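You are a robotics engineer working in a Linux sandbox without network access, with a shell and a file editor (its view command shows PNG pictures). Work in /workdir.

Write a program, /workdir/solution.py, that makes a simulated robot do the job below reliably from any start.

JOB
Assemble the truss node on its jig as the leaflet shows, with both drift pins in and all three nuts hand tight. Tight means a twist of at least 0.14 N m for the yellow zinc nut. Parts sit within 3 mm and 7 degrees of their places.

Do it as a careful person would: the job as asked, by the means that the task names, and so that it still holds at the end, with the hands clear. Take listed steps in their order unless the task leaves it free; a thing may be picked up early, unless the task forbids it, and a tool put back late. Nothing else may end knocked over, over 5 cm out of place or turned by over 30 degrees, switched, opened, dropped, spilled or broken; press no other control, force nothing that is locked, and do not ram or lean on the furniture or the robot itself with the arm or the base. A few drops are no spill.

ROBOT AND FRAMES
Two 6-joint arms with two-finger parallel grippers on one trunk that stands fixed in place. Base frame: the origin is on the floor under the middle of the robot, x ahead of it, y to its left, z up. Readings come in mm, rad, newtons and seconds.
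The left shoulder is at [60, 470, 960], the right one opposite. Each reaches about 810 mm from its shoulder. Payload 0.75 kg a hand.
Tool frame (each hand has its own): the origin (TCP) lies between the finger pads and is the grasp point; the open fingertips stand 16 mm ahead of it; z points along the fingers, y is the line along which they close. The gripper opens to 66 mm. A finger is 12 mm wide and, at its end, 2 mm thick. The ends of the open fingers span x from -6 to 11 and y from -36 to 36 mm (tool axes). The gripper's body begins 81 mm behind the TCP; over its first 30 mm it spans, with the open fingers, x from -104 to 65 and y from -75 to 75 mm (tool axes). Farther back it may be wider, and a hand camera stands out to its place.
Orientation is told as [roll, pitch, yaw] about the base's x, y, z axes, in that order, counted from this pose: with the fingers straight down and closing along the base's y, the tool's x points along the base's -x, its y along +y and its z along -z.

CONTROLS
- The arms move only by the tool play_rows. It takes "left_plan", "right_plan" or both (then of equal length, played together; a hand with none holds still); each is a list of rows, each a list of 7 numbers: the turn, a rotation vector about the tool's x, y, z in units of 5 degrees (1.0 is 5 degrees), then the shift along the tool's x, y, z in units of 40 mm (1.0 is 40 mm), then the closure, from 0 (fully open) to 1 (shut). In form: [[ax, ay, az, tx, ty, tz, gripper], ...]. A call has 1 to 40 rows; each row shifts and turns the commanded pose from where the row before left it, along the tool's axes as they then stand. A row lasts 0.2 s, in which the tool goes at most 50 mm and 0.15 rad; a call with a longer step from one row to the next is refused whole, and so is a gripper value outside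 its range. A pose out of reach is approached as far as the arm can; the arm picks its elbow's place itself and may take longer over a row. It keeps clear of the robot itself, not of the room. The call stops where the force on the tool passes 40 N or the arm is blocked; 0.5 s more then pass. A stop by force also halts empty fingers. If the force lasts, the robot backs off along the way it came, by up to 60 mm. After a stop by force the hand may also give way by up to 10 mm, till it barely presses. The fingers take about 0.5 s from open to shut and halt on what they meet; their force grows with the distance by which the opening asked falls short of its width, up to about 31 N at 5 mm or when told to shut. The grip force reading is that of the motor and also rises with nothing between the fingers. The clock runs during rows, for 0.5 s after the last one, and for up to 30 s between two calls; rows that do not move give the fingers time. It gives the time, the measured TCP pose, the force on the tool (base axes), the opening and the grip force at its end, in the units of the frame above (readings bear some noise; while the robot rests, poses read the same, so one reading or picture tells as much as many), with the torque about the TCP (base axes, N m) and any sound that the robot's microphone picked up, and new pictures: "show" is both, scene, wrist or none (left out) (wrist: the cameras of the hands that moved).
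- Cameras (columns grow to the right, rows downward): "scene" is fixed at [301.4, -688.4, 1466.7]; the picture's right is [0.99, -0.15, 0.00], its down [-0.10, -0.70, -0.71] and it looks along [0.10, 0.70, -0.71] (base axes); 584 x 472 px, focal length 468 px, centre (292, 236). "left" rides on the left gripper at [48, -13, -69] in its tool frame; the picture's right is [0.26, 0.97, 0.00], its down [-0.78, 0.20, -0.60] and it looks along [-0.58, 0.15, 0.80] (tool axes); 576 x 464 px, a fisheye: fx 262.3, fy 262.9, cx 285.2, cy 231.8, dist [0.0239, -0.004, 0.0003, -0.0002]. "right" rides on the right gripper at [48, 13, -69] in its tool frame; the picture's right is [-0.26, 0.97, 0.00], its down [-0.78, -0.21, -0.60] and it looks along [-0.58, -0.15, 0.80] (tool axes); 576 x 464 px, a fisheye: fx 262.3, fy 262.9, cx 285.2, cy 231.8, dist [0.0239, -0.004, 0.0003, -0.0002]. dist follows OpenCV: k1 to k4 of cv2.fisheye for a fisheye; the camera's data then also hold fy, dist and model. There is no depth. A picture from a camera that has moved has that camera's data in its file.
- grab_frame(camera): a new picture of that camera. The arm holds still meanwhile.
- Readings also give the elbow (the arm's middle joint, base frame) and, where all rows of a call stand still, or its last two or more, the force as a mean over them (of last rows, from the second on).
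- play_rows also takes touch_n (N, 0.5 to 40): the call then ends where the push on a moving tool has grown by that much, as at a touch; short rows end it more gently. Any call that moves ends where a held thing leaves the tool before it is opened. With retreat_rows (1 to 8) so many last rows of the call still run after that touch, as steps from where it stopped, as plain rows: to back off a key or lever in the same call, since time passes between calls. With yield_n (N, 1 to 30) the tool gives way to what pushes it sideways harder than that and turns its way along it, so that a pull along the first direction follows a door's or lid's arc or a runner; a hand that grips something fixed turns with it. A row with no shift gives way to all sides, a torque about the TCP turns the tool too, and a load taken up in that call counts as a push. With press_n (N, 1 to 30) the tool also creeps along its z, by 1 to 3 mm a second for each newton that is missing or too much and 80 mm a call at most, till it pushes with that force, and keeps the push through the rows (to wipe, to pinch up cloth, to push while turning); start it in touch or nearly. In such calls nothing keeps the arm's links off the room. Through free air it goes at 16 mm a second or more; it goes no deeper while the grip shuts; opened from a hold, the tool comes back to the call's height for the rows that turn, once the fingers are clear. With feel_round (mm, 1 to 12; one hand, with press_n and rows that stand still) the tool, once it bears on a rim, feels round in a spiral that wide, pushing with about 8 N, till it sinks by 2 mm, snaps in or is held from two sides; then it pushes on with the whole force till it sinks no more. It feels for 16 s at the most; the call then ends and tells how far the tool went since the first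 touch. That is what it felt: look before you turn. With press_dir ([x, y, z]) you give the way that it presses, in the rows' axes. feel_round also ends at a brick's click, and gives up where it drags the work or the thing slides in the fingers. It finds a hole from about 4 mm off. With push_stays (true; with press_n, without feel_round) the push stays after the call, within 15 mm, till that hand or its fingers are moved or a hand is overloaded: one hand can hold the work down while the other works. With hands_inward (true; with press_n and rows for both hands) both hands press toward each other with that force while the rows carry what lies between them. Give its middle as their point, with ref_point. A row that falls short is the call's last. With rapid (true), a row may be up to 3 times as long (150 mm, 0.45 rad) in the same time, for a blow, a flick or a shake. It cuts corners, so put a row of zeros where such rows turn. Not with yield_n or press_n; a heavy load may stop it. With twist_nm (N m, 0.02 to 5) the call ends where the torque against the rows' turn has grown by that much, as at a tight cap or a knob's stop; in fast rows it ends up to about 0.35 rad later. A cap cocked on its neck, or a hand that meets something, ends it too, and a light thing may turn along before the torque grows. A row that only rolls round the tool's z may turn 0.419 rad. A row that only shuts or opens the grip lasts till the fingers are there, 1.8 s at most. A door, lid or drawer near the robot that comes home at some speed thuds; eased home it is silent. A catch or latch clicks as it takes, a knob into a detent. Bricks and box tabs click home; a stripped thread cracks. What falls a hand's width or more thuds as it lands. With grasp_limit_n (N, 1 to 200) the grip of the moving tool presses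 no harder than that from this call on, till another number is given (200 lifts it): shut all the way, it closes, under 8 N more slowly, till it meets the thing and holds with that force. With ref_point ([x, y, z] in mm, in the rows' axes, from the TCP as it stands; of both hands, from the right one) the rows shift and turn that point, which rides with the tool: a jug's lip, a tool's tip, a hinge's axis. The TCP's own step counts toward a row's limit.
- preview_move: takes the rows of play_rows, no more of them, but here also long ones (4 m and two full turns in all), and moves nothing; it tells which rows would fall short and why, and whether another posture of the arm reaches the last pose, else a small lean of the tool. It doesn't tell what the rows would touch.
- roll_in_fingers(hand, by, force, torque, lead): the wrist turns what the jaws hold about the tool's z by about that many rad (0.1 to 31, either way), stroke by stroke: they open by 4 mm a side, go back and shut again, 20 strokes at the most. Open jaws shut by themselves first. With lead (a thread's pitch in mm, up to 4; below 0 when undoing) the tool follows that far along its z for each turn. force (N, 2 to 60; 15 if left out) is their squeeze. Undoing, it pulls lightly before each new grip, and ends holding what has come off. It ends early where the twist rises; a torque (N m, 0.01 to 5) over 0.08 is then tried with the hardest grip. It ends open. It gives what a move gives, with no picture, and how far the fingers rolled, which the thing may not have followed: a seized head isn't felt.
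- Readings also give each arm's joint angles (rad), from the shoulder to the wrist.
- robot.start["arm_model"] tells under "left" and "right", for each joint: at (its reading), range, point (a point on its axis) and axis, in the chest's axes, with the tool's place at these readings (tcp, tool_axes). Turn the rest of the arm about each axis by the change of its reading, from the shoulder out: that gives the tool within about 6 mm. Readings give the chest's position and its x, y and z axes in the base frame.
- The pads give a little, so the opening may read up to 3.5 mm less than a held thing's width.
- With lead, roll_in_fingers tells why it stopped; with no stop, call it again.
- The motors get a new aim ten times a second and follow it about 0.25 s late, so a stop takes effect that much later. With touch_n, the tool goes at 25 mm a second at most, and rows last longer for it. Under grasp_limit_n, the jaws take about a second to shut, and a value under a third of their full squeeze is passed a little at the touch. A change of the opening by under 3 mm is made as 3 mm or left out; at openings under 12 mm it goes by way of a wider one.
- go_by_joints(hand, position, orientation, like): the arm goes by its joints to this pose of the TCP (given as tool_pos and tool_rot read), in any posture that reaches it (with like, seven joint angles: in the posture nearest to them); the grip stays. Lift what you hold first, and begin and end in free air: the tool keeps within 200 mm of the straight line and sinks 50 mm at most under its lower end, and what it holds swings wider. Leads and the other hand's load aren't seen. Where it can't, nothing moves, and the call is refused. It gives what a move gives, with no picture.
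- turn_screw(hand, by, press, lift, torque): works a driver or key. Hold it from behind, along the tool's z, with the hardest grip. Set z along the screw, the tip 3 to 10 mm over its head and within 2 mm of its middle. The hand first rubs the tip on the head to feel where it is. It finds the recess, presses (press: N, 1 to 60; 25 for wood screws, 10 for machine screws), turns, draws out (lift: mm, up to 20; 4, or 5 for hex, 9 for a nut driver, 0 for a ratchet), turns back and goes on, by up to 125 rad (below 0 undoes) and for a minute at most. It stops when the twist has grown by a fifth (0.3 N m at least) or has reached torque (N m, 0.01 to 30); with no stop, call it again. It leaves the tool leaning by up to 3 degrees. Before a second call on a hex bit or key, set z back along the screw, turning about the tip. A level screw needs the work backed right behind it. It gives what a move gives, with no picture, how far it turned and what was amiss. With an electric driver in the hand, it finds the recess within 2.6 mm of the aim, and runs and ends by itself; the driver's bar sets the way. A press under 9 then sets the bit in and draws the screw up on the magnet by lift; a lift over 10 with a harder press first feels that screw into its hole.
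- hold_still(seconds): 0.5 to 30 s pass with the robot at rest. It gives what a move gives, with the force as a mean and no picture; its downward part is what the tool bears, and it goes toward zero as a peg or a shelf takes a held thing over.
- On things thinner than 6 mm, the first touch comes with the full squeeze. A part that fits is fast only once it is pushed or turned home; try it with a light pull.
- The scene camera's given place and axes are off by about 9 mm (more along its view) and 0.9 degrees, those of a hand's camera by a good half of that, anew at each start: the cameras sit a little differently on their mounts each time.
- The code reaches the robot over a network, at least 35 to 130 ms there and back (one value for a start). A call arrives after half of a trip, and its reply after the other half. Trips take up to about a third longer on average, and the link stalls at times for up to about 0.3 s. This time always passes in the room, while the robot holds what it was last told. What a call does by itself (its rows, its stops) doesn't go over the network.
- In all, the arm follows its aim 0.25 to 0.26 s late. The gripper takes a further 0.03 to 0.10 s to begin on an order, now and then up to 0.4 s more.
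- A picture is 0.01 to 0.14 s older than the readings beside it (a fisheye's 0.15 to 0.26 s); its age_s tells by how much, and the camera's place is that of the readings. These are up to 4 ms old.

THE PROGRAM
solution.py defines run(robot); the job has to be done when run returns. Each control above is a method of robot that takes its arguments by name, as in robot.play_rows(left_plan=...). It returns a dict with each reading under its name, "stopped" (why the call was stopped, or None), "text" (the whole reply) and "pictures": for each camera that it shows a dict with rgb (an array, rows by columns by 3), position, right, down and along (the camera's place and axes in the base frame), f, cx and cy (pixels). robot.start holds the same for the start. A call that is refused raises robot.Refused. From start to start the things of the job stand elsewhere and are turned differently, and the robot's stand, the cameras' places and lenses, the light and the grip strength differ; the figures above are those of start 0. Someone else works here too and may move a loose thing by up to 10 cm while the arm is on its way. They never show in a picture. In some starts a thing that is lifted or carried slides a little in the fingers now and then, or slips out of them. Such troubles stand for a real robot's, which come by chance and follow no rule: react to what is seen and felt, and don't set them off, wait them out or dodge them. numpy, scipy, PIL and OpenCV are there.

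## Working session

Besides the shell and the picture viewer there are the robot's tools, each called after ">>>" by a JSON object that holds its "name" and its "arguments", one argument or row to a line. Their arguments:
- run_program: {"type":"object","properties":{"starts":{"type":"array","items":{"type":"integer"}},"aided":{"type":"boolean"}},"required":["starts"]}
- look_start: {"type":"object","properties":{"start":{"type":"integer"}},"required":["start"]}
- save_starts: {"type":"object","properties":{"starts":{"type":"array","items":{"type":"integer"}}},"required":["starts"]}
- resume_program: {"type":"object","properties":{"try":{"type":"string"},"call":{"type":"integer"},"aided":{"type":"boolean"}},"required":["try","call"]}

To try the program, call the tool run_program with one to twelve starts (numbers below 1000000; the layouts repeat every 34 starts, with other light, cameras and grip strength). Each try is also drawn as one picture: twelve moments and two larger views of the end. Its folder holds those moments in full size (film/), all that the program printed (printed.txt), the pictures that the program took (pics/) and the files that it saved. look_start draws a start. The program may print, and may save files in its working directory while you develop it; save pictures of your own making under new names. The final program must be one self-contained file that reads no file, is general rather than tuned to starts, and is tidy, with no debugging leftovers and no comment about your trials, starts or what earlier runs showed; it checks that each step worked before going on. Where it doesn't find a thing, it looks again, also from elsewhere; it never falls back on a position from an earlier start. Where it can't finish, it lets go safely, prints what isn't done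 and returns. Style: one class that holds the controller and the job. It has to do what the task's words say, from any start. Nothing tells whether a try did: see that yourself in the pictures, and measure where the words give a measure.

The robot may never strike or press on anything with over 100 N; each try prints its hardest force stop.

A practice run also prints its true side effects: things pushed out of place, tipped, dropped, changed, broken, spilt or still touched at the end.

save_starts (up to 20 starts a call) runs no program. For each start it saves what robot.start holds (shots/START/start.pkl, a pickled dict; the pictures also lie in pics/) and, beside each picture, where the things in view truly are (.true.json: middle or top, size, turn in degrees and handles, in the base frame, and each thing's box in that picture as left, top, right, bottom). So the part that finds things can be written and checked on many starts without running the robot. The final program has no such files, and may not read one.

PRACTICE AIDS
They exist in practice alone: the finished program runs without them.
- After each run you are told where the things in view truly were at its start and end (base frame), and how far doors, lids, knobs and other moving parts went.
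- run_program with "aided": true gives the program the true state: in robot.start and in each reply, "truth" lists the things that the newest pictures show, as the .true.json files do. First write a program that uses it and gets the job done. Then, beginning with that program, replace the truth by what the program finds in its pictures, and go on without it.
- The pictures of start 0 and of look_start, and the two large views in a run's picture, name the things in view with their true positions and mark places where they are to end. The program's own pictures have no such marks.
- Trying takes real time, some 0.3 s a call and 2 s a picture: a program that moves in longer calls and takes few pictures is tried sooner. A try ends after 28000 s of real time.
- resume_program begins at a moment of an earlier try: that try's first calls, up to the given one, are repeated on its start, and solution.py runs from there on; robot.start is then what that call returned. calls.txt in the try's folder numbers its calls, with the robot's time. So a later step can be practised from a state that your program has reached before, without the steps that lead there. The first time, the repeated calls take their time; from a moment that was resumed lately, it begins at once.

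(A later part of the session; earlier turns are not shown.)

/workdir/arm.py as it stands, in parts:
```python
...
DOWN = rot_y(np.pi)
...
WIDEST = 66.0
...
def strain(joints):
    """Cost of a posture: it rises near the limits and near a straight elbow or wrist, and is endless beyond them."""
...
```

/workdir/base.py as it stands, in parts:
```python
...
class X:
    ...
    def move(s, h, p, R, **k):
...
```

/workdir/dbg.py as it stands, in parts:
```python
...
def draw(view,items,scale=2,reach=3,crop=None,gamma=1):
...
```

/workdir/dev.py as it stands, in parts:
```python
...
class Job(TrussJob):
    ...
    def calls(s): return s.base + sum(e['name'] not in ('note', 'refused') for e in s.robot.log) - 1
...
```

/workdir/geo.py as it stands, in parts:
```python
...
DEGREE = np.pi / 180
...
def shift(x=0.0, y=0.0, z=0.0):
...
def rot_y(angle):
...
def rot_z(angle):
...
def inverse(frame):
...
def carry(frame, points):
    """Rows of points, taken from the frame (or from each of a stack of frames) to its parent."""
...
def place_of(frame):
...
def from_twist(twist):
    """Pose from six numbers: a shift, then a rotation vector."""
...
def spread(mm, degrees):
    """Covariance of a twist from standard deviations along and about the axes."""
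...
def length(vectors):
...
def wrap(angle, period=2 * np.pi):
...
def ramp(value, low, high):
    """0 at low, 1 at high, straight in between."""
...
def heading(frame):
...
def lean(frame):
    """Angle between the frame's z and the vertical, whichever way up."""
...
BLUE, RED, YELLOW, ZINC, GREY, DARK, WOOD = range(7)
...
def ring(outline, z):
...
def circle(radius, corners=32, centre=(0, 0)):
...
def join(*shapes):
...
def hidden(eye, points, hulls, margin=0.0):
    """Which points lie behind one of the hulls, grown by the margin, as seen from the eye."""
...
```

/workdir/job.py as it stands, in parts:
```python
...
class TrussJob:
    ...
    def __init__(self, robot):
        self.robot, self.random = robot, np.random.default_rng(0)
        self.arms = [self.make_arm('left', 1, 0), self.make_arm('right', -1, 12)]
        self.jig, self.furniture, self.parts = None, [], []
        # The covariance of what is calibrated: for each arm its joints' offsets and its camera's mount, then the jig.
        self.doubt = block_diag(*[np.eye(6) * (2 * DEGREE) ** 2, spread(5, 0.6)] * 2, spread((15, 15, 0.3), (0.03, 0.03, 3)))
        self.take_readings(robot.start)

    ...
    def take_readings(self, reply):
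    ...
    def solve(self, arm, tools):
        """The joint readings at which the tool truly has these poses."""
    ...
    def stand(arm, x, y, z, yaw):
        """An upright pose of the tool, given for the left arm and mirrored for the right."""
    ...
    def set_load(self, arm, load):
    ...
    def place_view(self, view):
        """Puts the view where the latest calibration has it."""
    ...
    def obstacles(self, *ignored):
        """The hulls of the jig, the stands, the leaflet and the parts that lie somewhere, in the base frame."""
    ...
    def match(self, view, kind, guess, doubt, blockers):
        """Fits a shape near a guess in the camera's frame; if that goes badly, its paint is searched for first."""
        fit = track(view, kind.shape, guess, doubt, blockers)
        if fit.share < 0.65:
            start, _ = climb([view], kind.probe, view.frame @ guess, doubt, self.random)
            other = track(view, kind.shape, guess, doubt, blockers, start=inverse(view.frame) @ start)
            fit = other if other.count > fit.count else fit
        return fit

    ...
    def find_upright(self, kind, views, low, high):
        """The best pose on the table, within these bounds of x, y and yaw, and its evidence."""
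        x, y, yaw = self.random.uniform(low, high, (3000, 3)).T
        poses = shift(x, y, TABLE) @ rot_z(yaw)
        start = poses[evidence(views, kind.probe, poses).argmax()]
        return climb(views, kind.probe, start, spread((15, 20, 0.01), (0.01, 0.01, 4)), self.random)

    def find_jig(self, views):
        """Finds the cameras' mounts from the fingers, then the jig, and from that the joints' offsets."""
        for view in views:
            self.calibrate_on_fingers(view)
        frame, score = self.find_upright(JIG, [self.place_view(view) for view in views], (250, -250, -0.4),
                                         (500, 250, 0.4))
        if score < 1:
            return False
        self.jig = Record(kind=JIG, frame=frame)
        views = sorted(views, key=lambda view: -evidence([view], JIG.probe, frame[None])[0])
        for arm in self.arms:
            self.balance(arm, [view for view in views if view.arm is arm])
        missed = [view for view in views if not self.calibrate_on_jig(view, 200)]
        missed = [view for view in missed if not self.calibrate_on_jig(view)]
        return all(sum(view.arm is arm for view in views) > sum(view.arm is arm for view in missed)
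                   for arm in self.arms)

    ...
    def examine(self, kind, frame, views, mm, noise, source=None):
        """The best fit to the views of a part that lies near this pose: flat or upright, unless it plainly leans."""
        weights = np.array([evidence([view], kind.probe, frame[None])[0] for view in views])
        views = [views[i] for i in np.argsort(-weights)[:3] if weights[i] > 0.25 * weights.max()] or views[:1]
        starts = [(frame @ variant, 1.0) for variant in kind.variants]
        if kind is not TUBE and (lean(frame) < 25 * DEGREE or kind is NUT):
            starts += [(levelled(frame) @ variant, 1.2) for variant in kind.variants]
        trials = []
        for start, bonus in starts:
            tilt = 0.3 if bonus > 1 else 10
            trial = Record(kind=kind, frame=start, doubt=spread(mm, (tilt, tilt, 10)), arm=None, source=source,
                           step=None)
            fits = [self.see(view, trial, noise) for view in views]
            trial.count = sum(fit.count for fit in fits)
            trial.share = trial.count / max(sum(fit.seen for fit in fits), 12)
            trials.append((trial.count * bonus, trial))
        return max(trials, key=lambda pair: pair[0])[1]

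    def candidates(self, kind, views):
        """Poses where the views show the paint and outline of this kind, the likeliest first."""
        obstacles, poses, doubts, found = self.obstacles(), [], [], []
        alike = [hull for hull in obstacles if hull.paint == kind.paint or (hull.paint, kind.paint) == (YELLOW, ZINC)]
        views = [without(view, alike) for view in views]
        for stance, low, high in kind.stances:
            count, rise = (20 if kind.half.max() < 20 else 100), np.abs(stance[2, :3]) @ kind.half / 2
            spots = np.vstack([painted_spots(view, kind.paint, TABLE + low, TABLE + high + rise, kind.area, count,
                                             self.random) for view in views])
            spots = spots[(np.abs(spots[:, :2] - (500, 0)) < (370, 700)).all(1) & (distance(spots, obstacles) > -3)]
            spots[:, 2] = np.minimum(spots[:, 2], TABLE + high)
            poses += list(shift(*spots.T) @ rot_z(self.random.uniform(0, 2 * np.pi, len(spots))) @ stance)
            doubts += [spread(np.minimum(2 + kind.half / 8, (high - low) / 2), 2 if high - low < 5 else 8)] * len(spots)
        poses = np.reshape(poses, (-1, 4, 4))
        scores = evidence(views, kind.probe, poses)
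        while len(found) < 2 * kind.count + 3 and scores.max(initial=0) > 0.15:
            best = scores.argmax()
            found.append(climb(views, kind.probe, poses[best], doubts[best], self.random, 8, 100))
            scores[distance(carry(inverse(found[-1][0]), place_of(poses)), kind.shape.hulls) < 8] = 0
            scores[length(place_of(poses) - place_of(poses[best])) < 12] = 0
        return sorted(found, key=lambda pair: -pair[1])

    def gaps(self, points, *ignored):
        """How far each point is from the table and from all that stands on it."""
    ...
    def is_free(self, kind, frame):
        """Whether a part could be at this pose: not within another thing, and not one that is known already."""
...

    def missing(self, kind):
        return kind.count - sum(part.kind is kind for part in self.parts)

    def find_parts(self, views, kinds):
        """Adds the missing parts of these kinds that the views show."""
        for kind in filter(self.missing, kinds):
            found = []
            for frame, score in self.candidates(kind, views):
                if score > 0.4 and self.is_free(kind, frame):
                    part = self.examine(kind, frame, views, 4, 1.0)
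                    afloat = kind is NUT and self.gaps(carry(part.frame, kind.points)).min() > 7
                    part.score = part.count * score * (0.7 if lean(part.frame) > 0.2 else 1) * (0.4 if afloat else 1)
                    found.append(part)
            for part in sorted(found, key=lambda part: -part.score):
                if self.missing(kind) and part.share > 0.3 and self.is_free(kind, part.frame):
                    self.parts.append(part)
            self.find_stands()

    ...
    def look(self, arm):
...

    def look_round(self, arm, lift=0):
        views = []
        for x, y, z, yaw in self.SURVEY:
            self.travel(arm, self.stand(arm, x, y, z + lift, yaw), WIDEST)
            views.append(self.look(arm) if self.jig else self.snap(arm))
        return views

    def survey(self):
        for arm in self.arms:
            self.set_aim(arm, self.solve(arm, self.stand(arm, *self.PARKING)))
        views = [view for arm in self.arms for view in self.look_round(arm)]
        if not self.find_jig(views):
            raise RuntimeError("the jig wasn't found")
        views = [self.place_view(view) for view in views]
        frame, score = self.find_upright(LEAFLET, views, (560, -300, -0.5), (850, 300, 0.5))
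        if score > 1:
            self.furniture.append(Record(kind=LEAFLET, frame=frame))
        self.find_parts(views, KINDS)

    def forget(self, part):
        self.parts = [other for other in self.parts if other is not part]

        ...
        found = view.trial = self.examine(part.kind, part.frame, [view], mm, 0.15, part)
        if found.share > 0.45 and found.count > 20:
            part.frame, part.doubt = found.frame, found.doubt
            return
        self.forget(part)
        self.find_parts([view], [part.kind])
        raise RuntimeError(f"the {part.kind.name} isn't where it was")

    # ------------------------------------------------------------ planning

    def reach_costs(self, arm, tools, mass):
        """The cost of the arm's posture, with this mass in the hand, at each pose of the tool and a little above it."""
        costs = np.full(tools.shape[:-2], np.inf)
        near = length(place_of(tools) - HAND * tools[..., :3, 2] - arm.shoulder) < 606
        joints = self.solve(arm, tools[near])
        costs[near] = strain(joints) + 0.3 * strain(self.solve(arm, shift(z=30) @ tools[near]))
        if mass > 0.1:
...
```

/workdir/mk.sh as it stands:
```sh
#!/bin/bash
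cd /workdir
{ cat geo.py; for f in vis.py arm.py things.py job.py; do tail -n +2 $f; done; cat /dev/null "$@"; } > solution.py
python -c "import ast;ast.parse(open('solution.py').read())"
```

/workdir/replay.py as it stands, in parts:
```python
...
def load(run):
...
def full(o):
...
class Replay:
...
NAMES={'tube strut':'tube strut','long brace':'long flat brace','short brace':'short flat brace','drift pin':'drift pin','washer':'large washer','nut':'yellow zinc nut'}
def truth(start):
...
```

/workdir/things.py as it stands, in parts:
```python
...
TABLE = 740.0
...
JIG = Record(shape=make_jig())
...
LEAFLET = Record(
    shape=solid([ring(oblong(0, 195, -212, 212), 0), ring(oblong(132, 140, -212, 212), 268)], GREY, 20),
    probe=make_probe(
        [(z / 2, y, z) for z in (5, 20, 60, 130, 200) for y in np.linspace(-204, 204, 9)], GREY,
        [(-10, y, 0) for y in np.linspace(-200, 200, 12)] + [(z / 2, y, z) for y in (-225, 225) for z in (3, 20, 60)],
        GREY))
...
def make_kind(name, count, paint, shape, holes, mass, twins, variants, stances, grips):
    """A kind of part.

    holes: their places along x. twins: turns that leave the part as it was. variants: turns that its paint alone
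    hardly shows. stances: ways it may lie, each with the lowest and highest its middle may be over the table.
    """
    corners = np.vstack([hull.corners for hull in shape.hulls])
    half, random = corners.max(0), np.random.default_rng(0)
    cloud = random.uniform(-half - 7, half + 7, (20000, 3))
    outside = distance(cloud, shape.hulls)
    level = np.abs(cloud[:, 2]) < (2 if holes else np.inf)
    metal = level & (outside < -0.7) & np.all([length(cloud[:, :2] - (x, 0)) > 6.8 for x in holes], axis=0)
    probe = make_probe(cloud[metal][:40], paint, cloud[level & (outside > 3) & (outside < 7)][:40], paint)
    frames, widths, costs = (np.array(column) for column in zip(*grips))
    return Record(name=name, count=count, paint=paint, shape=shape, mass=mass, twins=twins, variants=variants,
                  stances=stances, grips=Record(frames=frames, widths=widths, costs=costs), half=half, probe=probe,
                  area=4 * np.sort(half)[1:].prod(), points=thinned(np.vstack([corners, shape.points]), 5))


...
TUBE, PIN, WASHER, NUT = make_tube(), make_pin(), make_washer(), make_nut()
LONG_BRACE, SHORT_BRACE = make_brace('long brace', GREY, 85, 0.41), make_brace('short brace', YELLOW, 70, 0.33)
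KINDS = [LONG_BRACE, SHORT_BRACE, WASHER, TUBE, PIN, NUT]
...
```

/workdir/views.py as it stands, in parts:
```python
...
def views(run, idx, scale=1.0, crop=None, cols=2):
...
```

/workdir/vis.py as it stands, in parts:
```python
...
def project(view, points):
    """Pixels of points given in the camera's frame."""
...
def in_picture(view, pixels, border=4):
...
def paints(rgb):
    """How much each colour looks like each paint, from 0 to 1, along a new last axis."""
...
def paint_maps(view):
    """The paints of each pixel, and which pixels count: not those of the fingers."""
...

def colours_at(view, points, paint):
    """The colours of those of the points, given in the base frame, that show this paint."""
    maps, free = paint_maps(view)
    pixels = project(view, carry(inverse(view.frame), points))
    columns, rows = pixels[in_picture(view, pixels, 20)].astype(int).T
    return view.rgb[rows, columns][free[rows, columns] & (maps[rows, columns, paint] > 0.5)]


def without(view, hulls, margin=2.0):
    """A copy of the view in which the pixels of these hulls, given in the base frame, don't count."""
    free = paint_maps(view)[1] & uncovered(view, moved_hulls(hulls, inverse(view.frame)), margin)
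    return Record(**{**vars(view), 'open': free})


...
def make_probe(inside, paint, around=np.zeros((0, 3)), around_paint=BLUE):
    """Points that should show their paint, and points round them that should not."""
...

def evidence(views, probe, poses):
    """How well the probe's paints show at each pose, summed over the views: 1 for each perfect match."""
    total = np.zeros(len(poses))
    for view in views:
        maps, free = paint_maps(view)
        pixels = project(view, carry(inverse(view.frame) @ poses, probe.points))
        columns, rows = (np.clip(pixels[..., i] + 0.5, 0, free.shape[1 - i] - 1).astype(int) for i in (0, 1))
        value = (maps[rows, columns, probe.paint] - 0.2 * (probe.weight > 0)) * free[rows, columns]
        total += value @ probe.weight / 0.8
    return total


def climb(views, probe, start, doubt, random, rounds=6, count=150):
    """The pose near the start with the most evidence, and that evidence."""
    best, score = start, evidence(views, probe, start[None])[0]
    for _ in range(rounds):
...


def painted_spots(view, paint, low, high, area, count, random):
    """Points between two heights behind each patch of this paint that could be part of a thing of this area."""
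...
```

View /workdir/tmp/o.png

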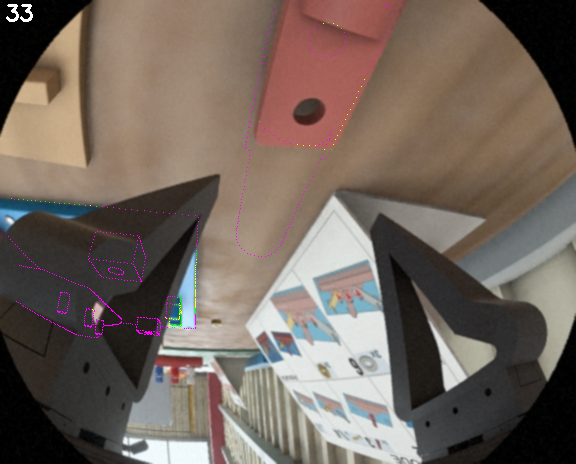

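```bash
cd /workdir && cat > tmp/v1.py <<'EOF'
from replay import *
log=load(sys.argv[1]); calls=[e for e in log if e['name']!='note']
idx=[i for i,e in enumerate(calls) if e['name']=='grab_frame'][:8]
ims=[cv2.resize(full(calls[i]['o'])['pictures'][calls[i]['k']['camera']]['rgb'][...,::-1],None,fx=.66,fy=.66,interpolation=cv2.INTER_AREA) for i in idx]
cv2.imwrite('tmp/o.png',np.vstack([np.hstack(ims[:4]),np.hstack(ims[4:])]))
EOF
python tmp/v1.py 017
```

```text
(no output)
```

View /workdir/tmp/o.png

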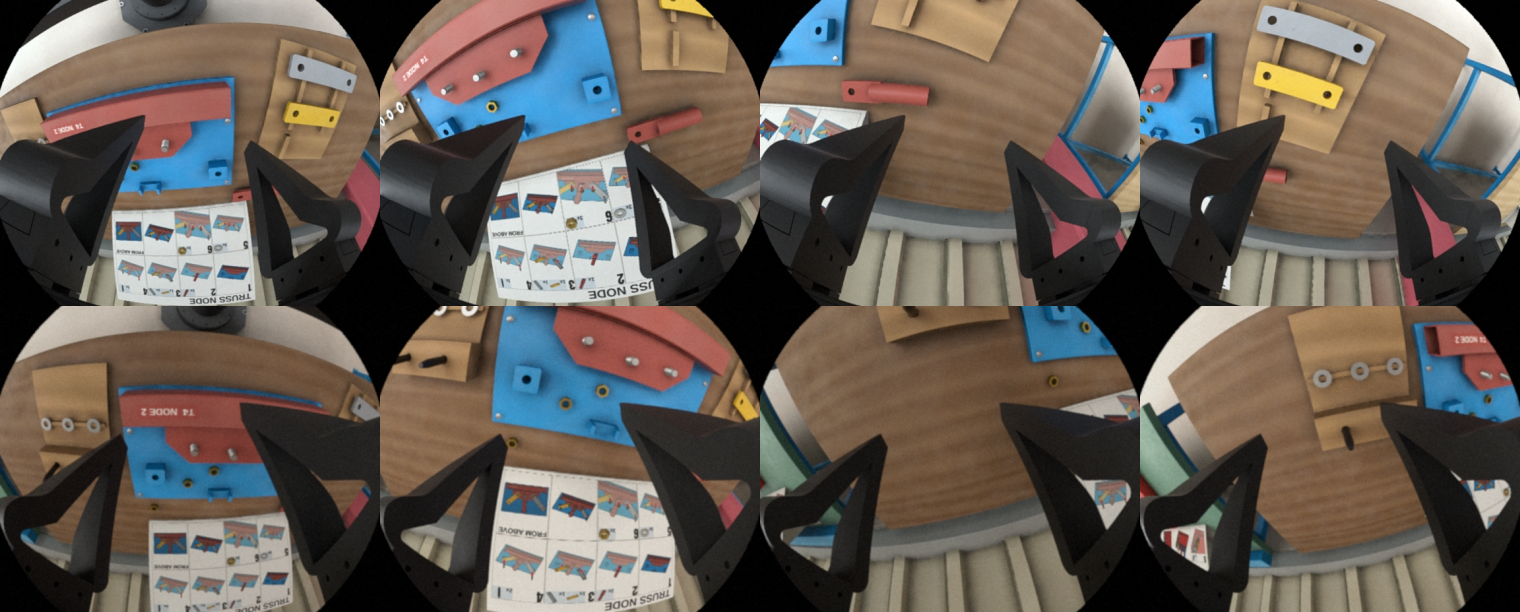

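```bash
cd /workdir && python - <<'EOF'
s=open('things.py').read()
s=s.replace('''    probe = make_probe(cloud[metal][:40], paint, cloud[level & (outside > 3) & (outside < 7)][:40], paint)
''','''    around = [cloud[level & (outside > 3) & (outside < 7)][:40]] + [ring(circle(2.5, 12, (x, 0)), 2) for x in holes if x]
    probe = make_probe(cloud[metal][:40], paint, np.vstack(around), paint)
''')
open('things.py','w').write(s)
s=open('vis.py').read()
a=s.index('def colours_at'); b=s.index('def without')
s=s[:a]+'''def pixels_at(view, points):
    """Rows and columns of those of the points, given in the base frame, that fall on pixels which count."""
    pixels = project(view, carry(inverse(view.frame), points))
    columns, rows = np.round(pixels[in_picture(view, pixels, 12)]).astype(int).T
    free = paint_maps(view)[1][rows, columns]
    return rows[free], columns[free]


def colours_at(view, points, paint):
    """The colours of those of the points that show this paint."""
    pixels = pixels_at(view, points)
    return view.rgb[pixels][view.paints[pixels][:, paint] > 0.5]


def agreement(views, points, paint, hulls):
    """The share of the points that show their paint, of those that the views should show from near enough."""
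    values = []
    for view in views:
        eye = place_of(view.frame)
        rows, columns = pixels_at(view, points[~hidden(eye, points, hulls, 1) & (length(points - eye) < 420)])
        values += list(np.max([view.paints[rows + i, columns + j, paint] for i in (-1, 1) for j in (-1, 1)], 0))
    return np.sum(values) / (len(values) + len(points) / 5)


'''+s[b:]
open('vis.py','w').write(s)
s=open('job.py').read()
s=s.replace("            trials.append((trial.count * bonus, trial))","            trials.append((trial.count * bonus * (0.5 + evidence(views, kind.probe, trial.frame[None])[0]), trial))")
a=s.index("                    afloat = kind is NUT"); b=s.index("            self.find_stands()")
s=s[:a]+'''                    points = carry(part.frame, kind.probe.points[kind.probe.weight > 0])
                    part.agreed = agreement(views, points, kind.paint, self.obstacles())
                    afloat = kind is NUT and self.gaps(carry(part.frame, kind.points)).min() > 7
                    leaning = 0.2 < lean(part.frame) < 1.4
                    part.score = np.sqrt(part.count * score) * part.agreed ** 2 * 0.8 ** leaning * 0.6 ** afloat
                    found.append(part)
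            self.found = found
            for part in sorted(found, key=lambda part: -part.score):
                if self.missing(kind) and part.share > 0.3 and part.agreed > 0.4 and self.is_free(kind, part.frame):
                    self.parts.append(part)
'''+s[b:]
open('job.py','w').write(s)
EOF
cat > tmp/s2.py <<'EOF'
from replay import *
from multiprocessing import Pool
import io
class J(TrussJob):
    def travel(s,arm,*a,**k): pass
    def set_aim(s,*a): pass
    def snap(s,arm):
        i=s.todo.pop(0); s.take_readings(s.calls[i-1]['o']); s.robot.i=i-1
        return super().snap(arm)
    def find_stands(s):
        super().find_stands(); s.all+=getattr(s,'found',[]); s.found=[]
def one(d):
    log=load(d); start=int(d.split('start')[-1]); r=Replay(log); j=J(r); j.calls=r.calls; j.all=[]
    j.todo=[i for i,e in enumerate(r.calls) if e['name']=='grab_frame'][:8]
    t=time.process_time(); j.survey(); out=f'{d[5:]} {time.process_time()-t:.0f}s'; T=truth(start)
    def err(p):
        c=[(length(np.array(t['centre'])-p.frame[:3,3]),t) for t in T if t['name']==NAMES[p.kind.name]]
        return min(c,key=lambda x:x[0]) if c else (999,None)
    for p in j.parts:
        e,t=err(p)
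        if p.kind is TUBE: out+=f" tube dyaw {wrap(heading(p.frame)-(t['yaw']+90)*DEGREE)/DEGREE:.0f} lean {lean(p.frame)/DEGREE:.0f}/{t['tilt']}"
        if e>4.5: out+=f" | {p.kind.name} {p.frame[:3,3].round()} d={(p.frame[:3,3]-t['centre']).round()} ag {p.agreed:.2f} sc {p.score:.1f}"
    out+=''.join(f' MISSING {k.name}' for k in KINDS if j.missing(k))
    if '-v' in sys.argv:
        for p in j.all: out+=f"\n      {p.kind.name} {p.frame[:3,3].round()} err {err(p)[0]:.0f} share {p.share:.2f} n {p.count:.0f} ag {p.agreed:.2f} sc {p.score:.1f} {'*' if any(p is q for q in j.parts) else ''}"
    true=[p.agreed for p in j.all if err(p)[0]<8]; false=[p.agreed for p in j.all if err(p)[0]>25]
    return out+f'  ag true>={min(true):.2f} false<={max(false,default=0):.2f}'
if __name__=='__main__':
    a=[x for x in sys.argv[1:] if x[0]!='-'] or ['010','011','017']
    ds=[d for x in a for d in sorted(glob.glob(f'runs/{x}*'))]
    with Pool(2) as P:
        for o in P.imap(one,ds): print(o,flush=True)
EOF
OMP_NUM_THREADS=1 OPENBLAS_NUM_THREADS=1 python tmp/s2.py
```

```text
010_start11 23s MISSING tube strut  ag true>=0.76 false<=0.77
010_start14 22s tube dyaw 18 lean 78/40 | tube strut [616. 464. 777.] d=[  2. -18.  13.] ag 0.77 sc 8.0  ag true>=0.87 false<=0.85
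010_start15 23s | long brace [465. 326. 760.] d=[-6. 34. -5.] ag 0.81 sc 11.6 | short brace [551. 311. 766.] d=[-4.  4.  1.] ag 0.93 sc 27.7 tube dyaw -174 lean 42/172 | tube strut [697. 439. 764.] d=[-11.   0.   7.] ag 0.82 sc 10.9 | nut [ 533. -532.  748.] d=[1. 4. 3.] ag 0.89 sc 16.9  ag true>=0.74 false<=0.90
010_start16 22s | washer [ 513. -163.  762.] d=[9. 6. 3.] ag 0.94 sc 20.4 | washer [ 502. -278.  763.] d=[11.  6.  4.] ag 0.89 sc 11.1 | washer [ 507. -220.  762.] d=[9. 6. 3.] ag 0.89 sc 11.1 tube dyaw -1 lean 33/37 | tube strut [569. 356. 759.] d=[ -9. -18.   2.] ag 0.88 sc 12.8 | drift pin [ 594. -189.  796.] d=[8. 7. 4.] ag 0.91 sc 16.7 | drift pin [ 587. -267.  797.] d=[9. 8. 5.] ag 0.88 sc 10.5 | nut [625. 137. 745.] d=[ 6.  7. -0.] ag 0.91 sc 20.8 | nut [553.  14. 757.] d=[8. 6. 0.] ag 0.92 sc 20.3 | nut [ 339. -244.  747.] d=[9. 4. 2.] ag 0.91 sc 19.8  ag true>=0.88 false<=0.85
010_start25 21s | long brace [492. 334. 759.] d=[ 4.  1. -6.] ag 0.91 sc 21.2 tube dyaw 1 lean 33/12 | tube strut [737. 377. 759.] d=[ 28. -15.  -2.] ag 0.77 sc 11.0  ag true>=0.82 false<=0.79
010_start26 24s | long brace [359. 360. 760.] d=[ 3.  9. -5.] ag 0.88 sc 11.1 | washer [ 373. -283.  760.] d=[-4. -3.  1.] ag 0.91 sc 15.4 | washer [ 382. -341.  759.] d=[-5. -4.  0.] ag 0.91 sc 12.6 | washer [ 391. -399.  759.] d=[-5. -5. -0.] ag 0.91 sc 12.1 tube dyaw -0 lean 0/0 | drift pin [ 472. -367.  793.] d=[-5. -4.  1.] ag 0.87 sc 10.9 | drift pin [ 460. -288.  792.] d=[-4. -4.  0.] ag 0.84 sc 5.7 | nut [ 565. -483.  745.] d=[-5. -6. -0.] ag 0.91 sc 16.5 | nut [ 514. -111.  757.] d=[-158.   60.   12.] ag 0.76 sc 7.4 | nut [ 668. -176.  746.] d=[-4. -5.  1.] ag 0.60 sc 6.8  ag true>=0.60 false<=0.89
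010_start27 23s tube dyaw 3 lean 27/20 | tube strut [685. 389. 771.] d=[-11. -10.  12.] ag 0.84 sc 11.2  ag true>=0.84 false<=0.80
010_start28 24s | short brace [490. 220. 761.] d=[ -2. -27.  -4.] ag 0.74 sc 7.9 | washer [ 519. -440.  759.] d=[-5. -1.  0.] ag 0.91 sc 18.9 | washer [ 539. -385.  759.] d=[-5.  0.  0.] ag 0.94 sc 18.8 | washer [ 500. -495.  759.] d=[-5. -1. -0.] ag 0.91 sc 17.8 | drift pin [ 612. -430.  793.] d=[-6. -0.  1.] ag 0.89 sc 16.4 | drift pin [ 585. -506.  793.] d=[-6. -1.  1.] ag 0.87 sc 10.4 | nut [ 653. -173.  746.] d=[-5. -1.  1.] ag 0.91 sc 20.2 | nut [ 640. -287.  746.] d=[-5.  0.  1.] ag 0.88 sc 12.0 | nut [498. 307. 765.] d=[-160.  479.   20.] ag 0.93 sc 6.1 MISSING tube strut  ag true>=0.82 false<=0.93
010_start29 23s | long brace [476. 424. 760.] d=[ 6.  1. -5.] ag 0.89 sc 18.6 | washer [ 497. -335.  758.] d=[ 4. -3. -1.] ag 0.94 sc 21.2 tube dyaw 3 lean 22/8 | tube strut [583. 250. 762.] d=[-21.  23.   5.] ag 0.83 sc 8.2  ag true>=0.87 false<=0.85
010_start31 22s | long brace [358. 360. 765.] d=[-2.  5. -0.] ag 0.91 sc 20.0 | short brace [443. 364. 766.] d=[-2.  5.  1.] ag 0.91 sc 22.9 | washer [ 605. -324.  759.] d=[ 5.  5. -0.] ag 0.94 sc 18.2 | washer [ 594. -267.  759.] d=[ 5.  5. -0.] ag 0.92 sc 12.6 | washer [ 583. -209.  758.] d=[ 5.  6. -1.] ag 0.91 sc 12.6 tube dyaw 0 lean 1/0 | tube strut [553. 465. 764.] d=[-2.  6. -1.] ag 0.91 sc 28.0 | drift pin [ 685. -289.  792.] d=[5. 7. 0.] ag 0.83 sc 11.5 | drift pin [ 620. -166.  751.] d=[-45.  51. -41.] ag 0.58 sc 1.9 | nut [ 561. -428.  745.] d=[ 6.  5. -0.] ag 0.91 sc 21.7 | nut [ 383. -221.  745.] d=[4. 3. 0.] ag 0.91 sc 17.4 | nut [788. -47. 807.] d=[264. -89.  50.] ag 0.74 sc 4.2  ag true>=0.91 false<=0.82
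010_start4 21s tube dyaw 1 lean 31/0 | tube strut [596. 243. 762.] d=[-16. -26.   5.] ag 0.88 sc 13.0  ag true>=0.88 false<=0.88
010_start7 23s | long brace [425. 288. 761.] d=[ 11. -29.  -4.] ag 0.83 sc 13.7 tube dyaw 1 lean 15/0 | tube strut [301. 233. 775.] d=[ 1. -2. 18.] ag 0.84 sc 12.1  ag true>=0.81 false<=0.90
011_start0 21s tube dyaw -0 lean 16/0 | tube strut [628. 259. 753.] d=[ 4. -1. -4.] ag 0.92 sc 15.4 | drift pin [ 478. -300.  795.] d=[ 2. -5.  3.] ag 0.78 sc 3.6  ag true>=0.78 false<=0.83
017_start0 20s | long brace [316. 326. 767.] d=[ -2. -27.   2.] ag 0.80 sc 10.2 | drift pin [329. 413. 797.] d=[-147.  708.    5.] ag 0.76 sc 4.0 MISSING tube strut  ag true>=0.76 false<=0.86
```

```bash
cd /workdir && python - <<'EOF'
s=open('things.py').read()
s=s.replace('''    around = [cloud[level & (outside > 3) & (outside < 7)][:40]] + [ring(circle(2.5, 12, (x, 0)), 2) for x in holes if x]
    probe = make_probe(cloud[metal][:40], paint, np.vstack(around), paint)
''','''    probe = make_probe(cloud[metal][:60], paint, cloud[level & (outside > 3) & (outside < 7)][:60], paint)
''')
s=s.replace("stances=stances, grips","holes=holes, stances=stances, grips")
open('things.py','w').write(s)
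s=open('vis.py').read()
a=s.index('def agreement'); b=s.index('def without')
s=s[:a]+'''def paint_share(views, points, paint):
    """The share of the points that show this paint, or about a half if the views show few of them."""
    values = np.concatenate([paint_maps(view)[0][pixels_at(view, points)][:, paint] for view in views])
    return (values.sum() + 1) / (len(values) + 2)


'''+s[b:]
open('vis.py','w').write(s)
s=open('job.py').read()
s=s.replace("            trials.append((trial.count * bonus * (0.5 + evidence(views, kind.probe, trial.frame[None])[0]), trial))",
"""            if kind is TUBE:
                bonus -= 0.5 * paint_share(views, carry(trial.frame, ring(circle(3, 8, (*kind.holes, 0)), 2)), RED)
            trials.append((trial.count * bonus, trial))""")
a=s.index("                    points = carry(part.frame, kind.probe"); b=s.index("            self.found = found")
s=s[:a]+'''                    part.score = part.count * score * self.likelihood(part)
                    found.append(part)
'''+s[b:]
s=s.replace("part.share > 0.3 and part.agreed > 0.4 and","part.share > 0.3 and part.score > 0 and")
s=s.replace('''    def missing(self''','''    def likelihood(self, part):
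        """How likely a part is to lie as it seems to: best on a seat, and hardly in the air."""
        seats = [carry(body.frame, [seat])[0] for body in self.furniture
                 for kind, seat in body.kind.seats if kind is part.kind]
        if any(length(seat - place_of(part.frame)) < 12 for seat in seats):
            return 4.0
        afloat = self.gaps(carry(part.frame, part.kind.points), self.leaflet).min()
        return ramp(afloat, *((13, 4) if part.kind is NUT else (60, 18))) * (0.7 if lean(part.frame) > 0.2 else 1)

    def missing(self''')
s=s.replace('''            spots[:, 2] = np.minimum(spots[:, 2], TABLE + high)
''','''            spots[:, 2] = np.minimum(spots[:, 2], TABLE + high)
            if kind is NUT:
                spots = spots[self.gaps(spots - (0, 0, 2 * rise), self.leaflet) < 8]
''')
s=s.replace("self.jig, self.furniture, self.parts = None, [], []","self.jig, self.leaflet, self.furniture, self.parts = None, None, [], []")
s=s.replace('''            self.furniture.append(Record(kind=LEAFLET, frame=frame))''','''            self.leaflet = Record(kind=LEAFLET, frame=frame)
            self.furniture.append(self.leaflet)''')
open('job.py','w').write(s)
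s=open('things.py').read()
s=s.replace('''        GREY))
''','''        GREY),
    seats=[])
''')
open('things.py','w').write(s)
s=open('tmp/s2.py').read()
s=s.replace("ag {p.agreed:.2f} ","")
a=s.index("    true=["); b=s.index("if __name__")
s=s[:a]+"    return out\n"+s[b:]
s=s.replace("    for p in j.parts:\n","""    D=[p.frame[:3,3]-err(p)[1]['centre'] for p in j.parts]; off=np.median(D,0); out+=f' off {off.round()}'
    for t in T: t['centre']=np.array(t['centre'])+off
    for p in j.parts:
""",1)
open('tmp/s2.py','w').write(s)
EOF
OMP_NUM_THREADS=1 OPENBLAS_NUM_THREADS=1 python tmp/s2.py
```

```text
010_start11 22s off [-0.  2.  2.] tube dyaw 1 lean 41/37 | tube strut [665. 376. 780.] d=[-17. -11.  21.] sc 317.9
010_start14 22s off [ 1. -1.  1.] tube dyaw -3 lean 41/40 | tube strut [608. 479. 772.] d=[-7. -3.  6.] sc 449.4
010_start15 18s off [1. 3. 1.] | long brace [467. 297. 765.] d=[-4.  1. -1.] sc 841.1 | short brace [551. 311. 767.] d=[-5.  1.  1.] sc 975.3 tube dyaw 180 lean 7/172 | tube strut [702. 443. 759.] d=[-7.  1.  1.] sc 1334.9
010_start16 17s off [9. 6. 3.] | long brace [335. 382. 766.] d=[-7. -3. -2.] sc 599.1 | short brace [418. 402. 766.] d=[-7. -2. -2.] sc 541.8 tube dyaw -1 lean 54/37 | tube strut [579. 380. 760.] d=[-7. -0.  0.] sc 598.7
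010_start25 14s off [ 3. -1.  0.] tube dyaw -2 lean 11/12
010_start26 16s off [-4. -4.  0.] | long brace [357. 349. 765.] d=[ 5.  2. -0.] sc 689.4 | short brace [441. 339. 764.] d=[ 6.  1. -1.] sc 731.2 tube dyaw -1 lean 1/0 | tube strut [526. 383. 765.] d=[ 5. -0. -0.] sc 1569.7 | nut [ 515. -111.  756.] d=[-153.   64.   11.] sc 156.7
010_start27 20s off [ 0. -3. -1.] tube dyaw 3 lean 21/20 | tube strut [691. 391. 764.] d=[-5. -5.  6.] sc 556.6
010_start28 24s off [-5. -0.  1.] tube dyaw -180 lean 51/23 | tube strut [479. 101. 772.] d=[-29.   3.  14.] sc 286.1 MISSING nut
010_start29 22s off [ 4. -2.  0.] tube dyaw -0 lean 6/8
010_start31 20s off [4. 5. 0.] | long brace [358. 360. 766.] d=[-7. -1.  1.] sc 587.4 | short brace [443. 364. 766.] d=[-7. -1.  1.] sc 890.2 tube dyaw 0 lean 0/0 | tube strut [552. 466. 765.] d=[-7.  1. -0.] sc 1615.2 MISSING nut
010_start4 18s off [-1. -3.  1.] tube dyaw -0 lean 1/0
010_start7 20s off [-2. -2.  1.] tube dyaw 0 lean 1/0
011_start0 19s off [ 1. -0.  0.] | short brace [406. 343. 759.] d=[ 3.  2. -7.] sc 756.6 tube dyaw 0 lean 1/0
017_start0 19s off [ 1. -1.  1.] | short brace [406. 341. 759.] d=[ 3.  1. -7.] sc 675.9 tube dyaw 0 lean 0/0
```

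```bash
cd /workdir && cat > tmp/s3.py <<'EOF'
from replay import *
sys.path.insert(0,'tmp'); from s2 import J
class K(J):
    def find_parts(s,views,kinds): s.views=views; super().find_parts(views,[k for k in kinds if k.name in sys.argv[2].split(',') or k in (LONG_BRACE,SHORT_BRACE,WASHER)])
ims=[]
for st in sys.argv[1].split(','):
    d=glob.glob(f'runs/010_start{st}')[0]; r=Replay(load(d)); j=K(r); j.calls=r.calls; j.all=[]
    j.todo=[i for i,e in enumerate(r.calls) if e['name']=='grab_frame'][:8]; j.survey()
    pickle.dump(j.views,open(f'tmp/views{st}.pkl','wb'))
    for p in j.all:
        if p.kind.name in sys.argv[2]: print(st,p.kind.name,p.frame[:3,3],p.frame[:3,0],round(p.share,2),round(p.count),round(p.score))
    print([(t['centre'],t['yaw'],t['tilt']) for t in truth(int(st)) if t['name']==NAMES[sys.argv[2]]])
    p=[p for p in j.parts if p.kind.name==sys.argv[2]][0]
    ev=[evidence([v],p.kind.probe,p.frame[None])[0] for v in j.views]
    for i in np.argsort(ev)[::-1][:3]:
        v=j.views[i]; ims.append(draw(v,[(p.kind.shape,inverse(v.frame)@p.frame)],2.2,crop=190,gamma=0.8))
cv2.imwrite('tmp/o.png',np.vstack([np.hstack(ims[k:k+3]) for k in range(0,len(ims),3)]))
EOF
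python tmp/s3.py 11,28 'tube strut'
```

```text
11 tube strut [682.5  355.23 762.8 ] [-0.04  0.99 -0.11] 0.28 170 292
11 tube strut [672.43 355.65 769.11] [ 0.2   0.93 -0.29] 0.25 162 253
11 tube strut [658.99 355.62 782.11] [ 0.26  0.9  -0.35] 0.22 143 191
11 tube strut [664.81 375.86 779.93] [ 0.09 -0.99 -0.06] 0.39 264 318
[([682.0, 385.0, 757.0], -176.0, 37)]
28 tube strut [485.16 100.73 760.63] [ 0.97 -0.08  0.23] 0.29 189 324
28 tube strut [478.56 100.84 771.77] [ 0.99 -0.1  -0.04] 0.3 186 286
28 tube strut [ 752.82 -223.32  780.24] [-0.55  0.78  0.32] 0.29 106 109
28 tube strut [640.8  554.35 766.88] [ 0.25  0.97 -0.01] 0.14 61 44
28 tube strut [630.23 543.8  789.62] [0.15 0.95 0.26] 0.19 75 48
[([513.0, 98.0, 757.0], 84.0, 23)]
```

View /workdir/tmp/o.png

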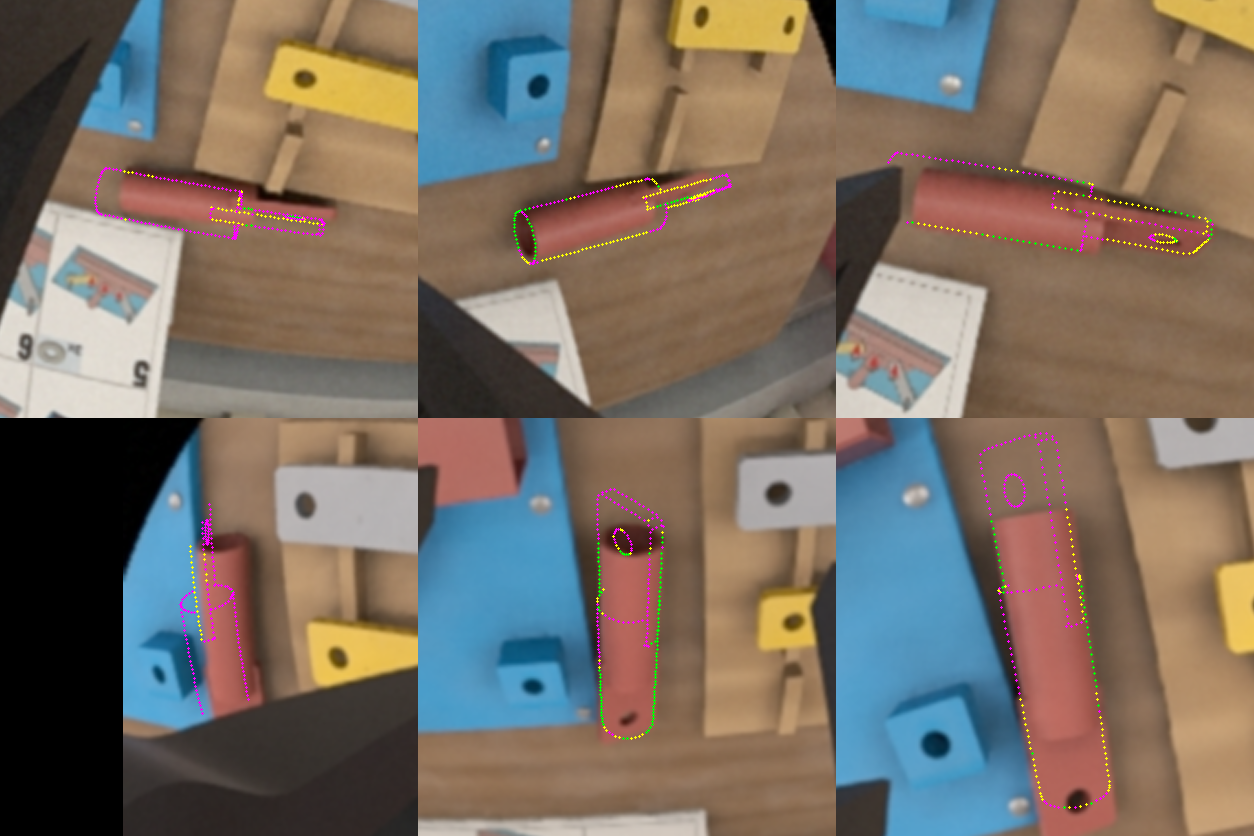

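```bash
cd /workdir && cat > tmp/s4.py <<'EOF'
from replay import *
ims=[]
for st,c in ((11,(682,385,757)),(28,(513,98,757))):
    V=pickle.load(open(f'tmp/views{st}.pkl','rb'))
    for v in V[:4]:
        p=project(v,carry(inverse(v.frame),[c]))[0].astype(int)
        if not in_picture(v,p): continue
        m,free=paint_maps(v); a=np.hstack([cv2.copyMakeBorder(x,90,90,90,90,0)[p[1]:p[1]+180,p[0]:p[0]+180] for x in (v.rgb[...,::-1].clip(0,255).astype('u1'),cv2.merge([(m[...,RED]*255*free).astype('u1')]*3))])
        ims.append(a)
while len(ims)%3: ims.append(ims[0]*0)
cv2.imwrite('tmp/o.png',cv2.resize(np.vstack([np.hstack(ims[k:k+3]) for k in range(0,len(ims),3)]),None,fx=1.3,fy=1.3))
EOF
python tmp/s4.py
```

```text
(no output)
```

View /workdir/tmp/o.png

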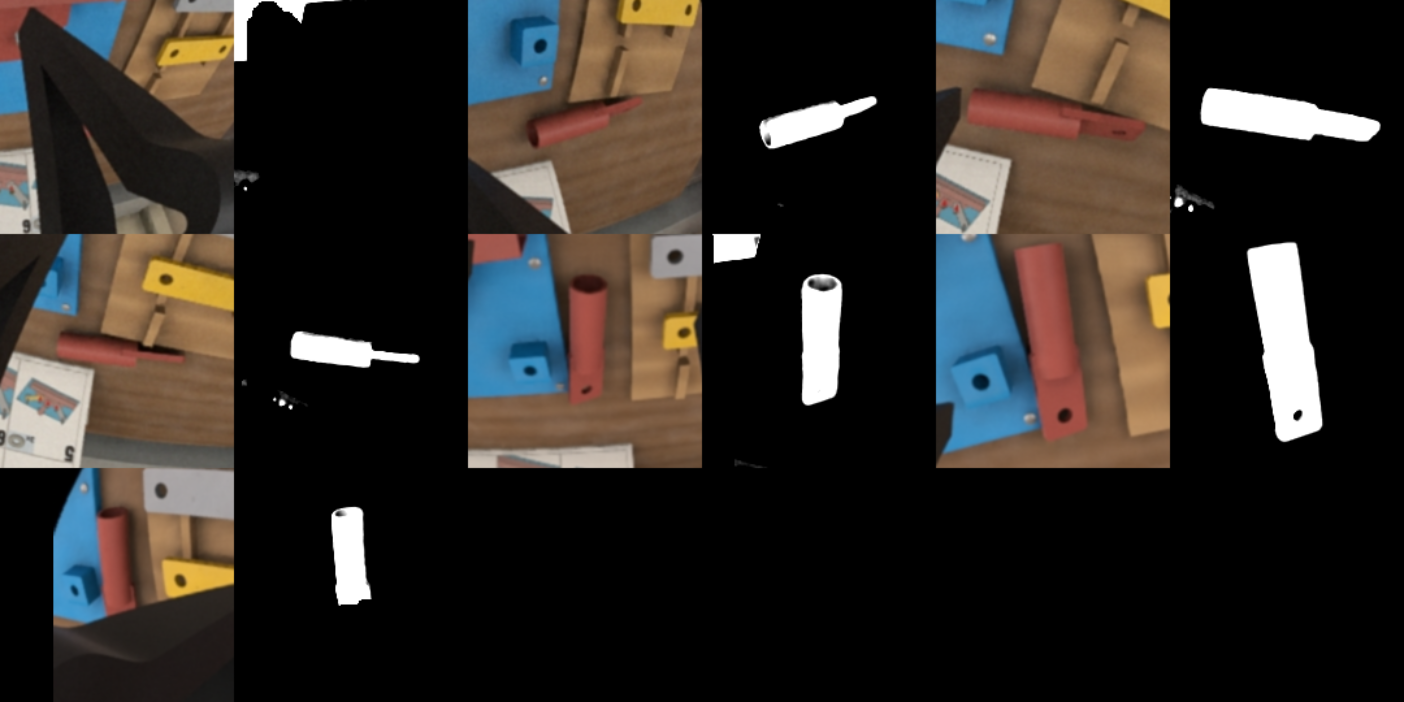

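```bash
cd /workdir && python - <<'EOF'
s=open('vis.py').read()
a=s.index('def climb'); b=s.index('def painted_spots')
s=s[:a]+'''def overlap(views, kind, poses):
    """For each pose: the pixels within the kind's silhouette that show its paint, less those that don't."""
    total = np.zeros(len(poses))
    for view in views:
        maps, free = paint_maps(view)
        corners = [project(view, carry(inverse(view.frame) @ poses, hull.corners)) for hull in kind.shape.hulls]
        low = np.clip(np.hstack(corners).min((0, 1)), 0, np.array(free.shape[::-1]) - 1).astype(int)
        high = np.maximum(np.hstack(corners).max((0, 1)).astype(int), low) + 1
        window = np.s_[low[1]:high[1], low[0]:high[0]]
        gain = (2 * maps[window][..., kind.paint] - 1) * free[window]
        for index, pieces in enumerate(zip(*(np.round(piece - low).astype(np.int32) for piece in corners))):
            mask = np.zeros(gain.shape, np.uint8)
            for piece in pieces:
                cv2.fillConvexPoly(mask, cv2.convexHull(piece), 1)
            total[index] += cv2.mean(gain, mask)[0] * cv2.countNonZero(mask)
    return total


def climb(rate, views, kind, start, doubt, random, rounds=6, count=150):
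    """The pose near the start that rates best, by evidence or by overlap, and its rating."""
    best, score = start, rate(views, kind, start[None])[0]
    for _ in range(rounds):
        twists = random.normal(size=(count, 6)) @ np.linalg.cholesky(doubt).T
        scores = rate(views, kind, start @ from_twist(twists))
        leaders = np.argsort(-scores)[:count // 8]
        if scores[leaders[0]] > score:
            best, score = start @ from_twist(twists[leaders[0]]), scores[leaders[0]]
        start = start @ from_twist(twists[leaders].mean(0))
        doubt = 0.25 * doubt + 0.75 * twists[leaders].T @ twists[leaders] / len(leaders)
    return best, score


'''+s[b:]
s=s.replace('''def evidence(views, probe, poses):
    """How well the probe's paints show at each pose, summed over the views: 1 for each perfect match."""
    total = np.zeros(len(poses))''','''def evidence(views, kind, poses):
    """How well the paints of the kind's probe show at each pose, summed over the views: 1 for each perfect match."""
    total, probe = np.zeros(len(poses)), kind.probe''')
open('vis.py','w').write(s)
s=open('job.py').read()
s=s.replace("climb([view], kind.probe,","climb(evidence, [view], kind,").replace("climb(views, kind.probe,","climb(evidence, views, kind,")
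s=s.replace("evidence(views, kind.probe,","evidence(views, kind,").replace("evidence([view], kind.probe,","evidence([view], kind,").replace("evidence([view], JIG.probe,","evidence([view], JIG,")
s=s.replace('''        if kind is not TUBE and (lean''','''        if kind is TUBE:
            clear, doubt = self.without_alike(views, kind, source), spread((3 * mm, 1.5 * mm, 1.5 * mm), (12, 5, 5))
            starts = [climb(overlap, clear, kind, start, doubt, self.random, 9, 64) for start, _ in starts]
            starts = [(start, 1.0) for start, _ in sorted(starts, key=lambda pair: -pair[1])[:3]]
        elif (lean''')
s=s.replace("elif (lean(frame) < 25 * DEGREE or kind is NUT):","elif lean(frame) < 25 * DEGREE or kind is NUT:")
s=s.replace('''        obstacles, poses, doubts, found = self.obstacles(), [], [], []
        alike = [hull for hull in obstacles if hull.paint == kind.paint or (hull.paint, kind.paint) == (YELLOW, ZINC)]
        views = [without(view, alike) for view in views]
''','''        obstacles, views, poses, doubts, found = self.obstacles(), self.without_alike(views, kind), [], [], []
''')
s=s.replace('''    def candidates(self''','''    def without_alike(self, views, kind, *ignored):
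        """Copies of the views in which known things of this kind's paint don't count."""
        alike = [hull for hull in self.obstacles(*ignored)
                 if hull.paint == kind.paint or (hull.paint, kind.paint) == (YELLOW, ZINC)]
        return [without(view, alike) for view in views]

    def candidates(self''')
open('job.py','w').write(s)
EOF
sed -i 's/evidence(\[v\],p.kind.probe/evidence([v],p.kind/' tmp/s3.py
OMP_NUM_THREADS=1 OPENBLAS_NUM_THREADS=1 python tmp/s2.py
```

```text
010_start11 18s off [0. 2. 2.] tube dyaw 0 lean 37/37
010_start14 18s off [ 1. -0.  1.] tube dyaw -5 lean 40/40
010_start15 17s off [0. 3. 1.] | long brace [466. 296. 766.] d=[-5.  1.  0.] sc 820.3 | short brace [550. 311. 767.] d=[-5.  0.  1.] sc 946.6 tube dyaw 180 lean 7/172 | tube strut [702. 443. 759.] d=[-7.  1.  2.] sc 1358.0
010_start16 18s off [8. 6. 2.] | long brace [335. 382. 766.] d=[-7. -4. -2.] sc 586.9 | short brace [418. 402. 766.] d=[-7. -2. -1.] sc 518.1 tube dyaw 0 lean 38/37 | tube strut [580. 380. 757.] d=[-6.  0. -2.] sc 930.4
010_start25 20s off [ 3. -1.  1.] tube dyaw -1 lean 11/12
010_start26 21s off [-4. -4. -0.] | long brace [357. 349. 765.] d=[ 5.  2. -0.] sc 693.0 | short brace [441. 339. 765.] d=[ 5.  1. -0.] sc 758.2 tube dyaw -1 lean 0/0 | tube strut [526. 383. 765.] d=[ 5.  0. -0.] sc 1539.4 | nut [ 514. -111.  757.] d=[-153.   64.   12.] sc 153.3
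010_start27 19s off [ 0. -3. -1.] tube dyaw 2 lean 21/20
010_start28 21s off [-5. -0.  0.] tube dyaw -1 lean 23/23
010_start29 18s off [ 3. -2.  1.] tube dyaw -0 lean 7/8
010_start31 19s off [ 4.  5. -0.] | long brace [358. 360. 765.] d=[-6. -0. -0.] sc 612.7 | short brace [443. 364. 765.] d=[-6. -0.  0.] sc 889.4 tube dyaw 0 lean 1/0 | tube strut [552. 466. 765.] d=[-7.  1. -0.] sc 1631.0 MISSING nut
010_start4 16s off [-1. -3.  2.] tube dyaw -0 lean 0/0
010_start7 15s off [-2. -2.  0.] tube dyaw 0 lean 1/0
011_start0 15s off [ 1. -1.  1.] | short brace [406. 341. 760.] d=[ 2.  1. -6.] sc 749.9 tube dyaw 0 lean 4/0 | drift pin [ 478. -298.  803.] d=[ 1. -2. 10.] sc 227.2
017_start0 15s off [ 1. -1.  1.] tube dyaw 0 lean 0/0 | drift pin [ 478. -299.  799.] d=[ 1. -4.  6.] sc 194.6
```

```bash
cd /workdir && python - <<'EOF'
s=open('job.py').read()
a=s.index("    def forget(self"); b=s.index("    # ------------------------------------------------------------ planning")
s=s[:a]+'''    def look_near(self, point):
        """Two views of a place from well above it, by the arm that reaches there best."""
        tilts, options = np.arange(0, 60, 10) * DEGREE, []
        for arm in self.arms:
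            bearing = np.arctan2(*(point - arm.shoulder)[1::-1])
            tools = (shift(*point) @ rot_z(bearing) @ shift(y=np.array([[-50], [50]])) @ rot_y(-tilts) @ DOWN
                     @ shift(z=-190))
            costs = strain(self.solve(arm, tools)).sum(0) + 4 * tilts ** 2 + 0.5 * arm.parked
            options.append((costs.min(), arm, tools[:, costs.argmin()]))
        cost, arm, tools = min(options, key=lambda option: option[0])
        views = []
        for tool in tools if np.isfinite(cost) else []:
            self.travel(arm, tool, WIDEST)
            views.append(self.look(arm))
        return views

    def lose(self, part, message):
        """Forgets a part, keeping where it was last known to be, and gives up the move."""
        self.parts = [other for other in self.parts if other is not part]
        self.last_seen = place_of(self.tool(part.arm) @ part.frame if part.arm else part.frame)
        if part.arm:
            self.set_load(part.arm, 0)
            part.arm.held = None
        raise RuntimeError(f'the {part.kind.name} {message}')

    def search(self, kind):
        """Looks for a missing part: first where one was lost, then all round, beginning with the arm in use."""
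        count, point, self.last_seen = self.missing(kind), self.last_seen, None
        views = self.look_near(np.r_[point[:2], TABLE + 20]) if point is not None else []
        for arm in [None] + sorted(self.arms, key=lambda arm: arm.parked):
            views += self.look_round(arm, self.random.uniform(-25, 25, 3)) if arm else []
            if views:
                self.find_parts([self.place_view(view) for view in views], [kind])
            if self.missing(kind) < count:
                break

    def inspect(self, arm, part, mm=4.0):
        """Takes a close look at a part that lies somewhere."""
        view = self.look(arm)
        found = view.trial = self.examine(part.kind, part.frame, [view], mm, 0.15, part)
        if found.share < 0.45 or found.count < 20:
            self.lose(part, "isn't where it was")
        part.frame, part.doubt = found.frame, found.doubt

'''+s[b:]
s=s.replace('''    def look_round(self, arm, lift=0):''','''    def look_round(self, arm, aside=(0, 0, 0)):''')
s=s.replace("self.stand(arm, x, y, z + lift, yaw)","shift(*aside) @ self.stand(arm, x, y, z, yaw)")
s=s.replace("self.jig, self.leaflet, self.furniture, self.parts = None, None, [], []","self.jig, self.leaflet, self.furniture, self.parts, self.last_seen = None, None, [], [], None")
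open('job.py','w').write(s)
EOF
./mk.sh dev.py
```

```text
(no output)
```

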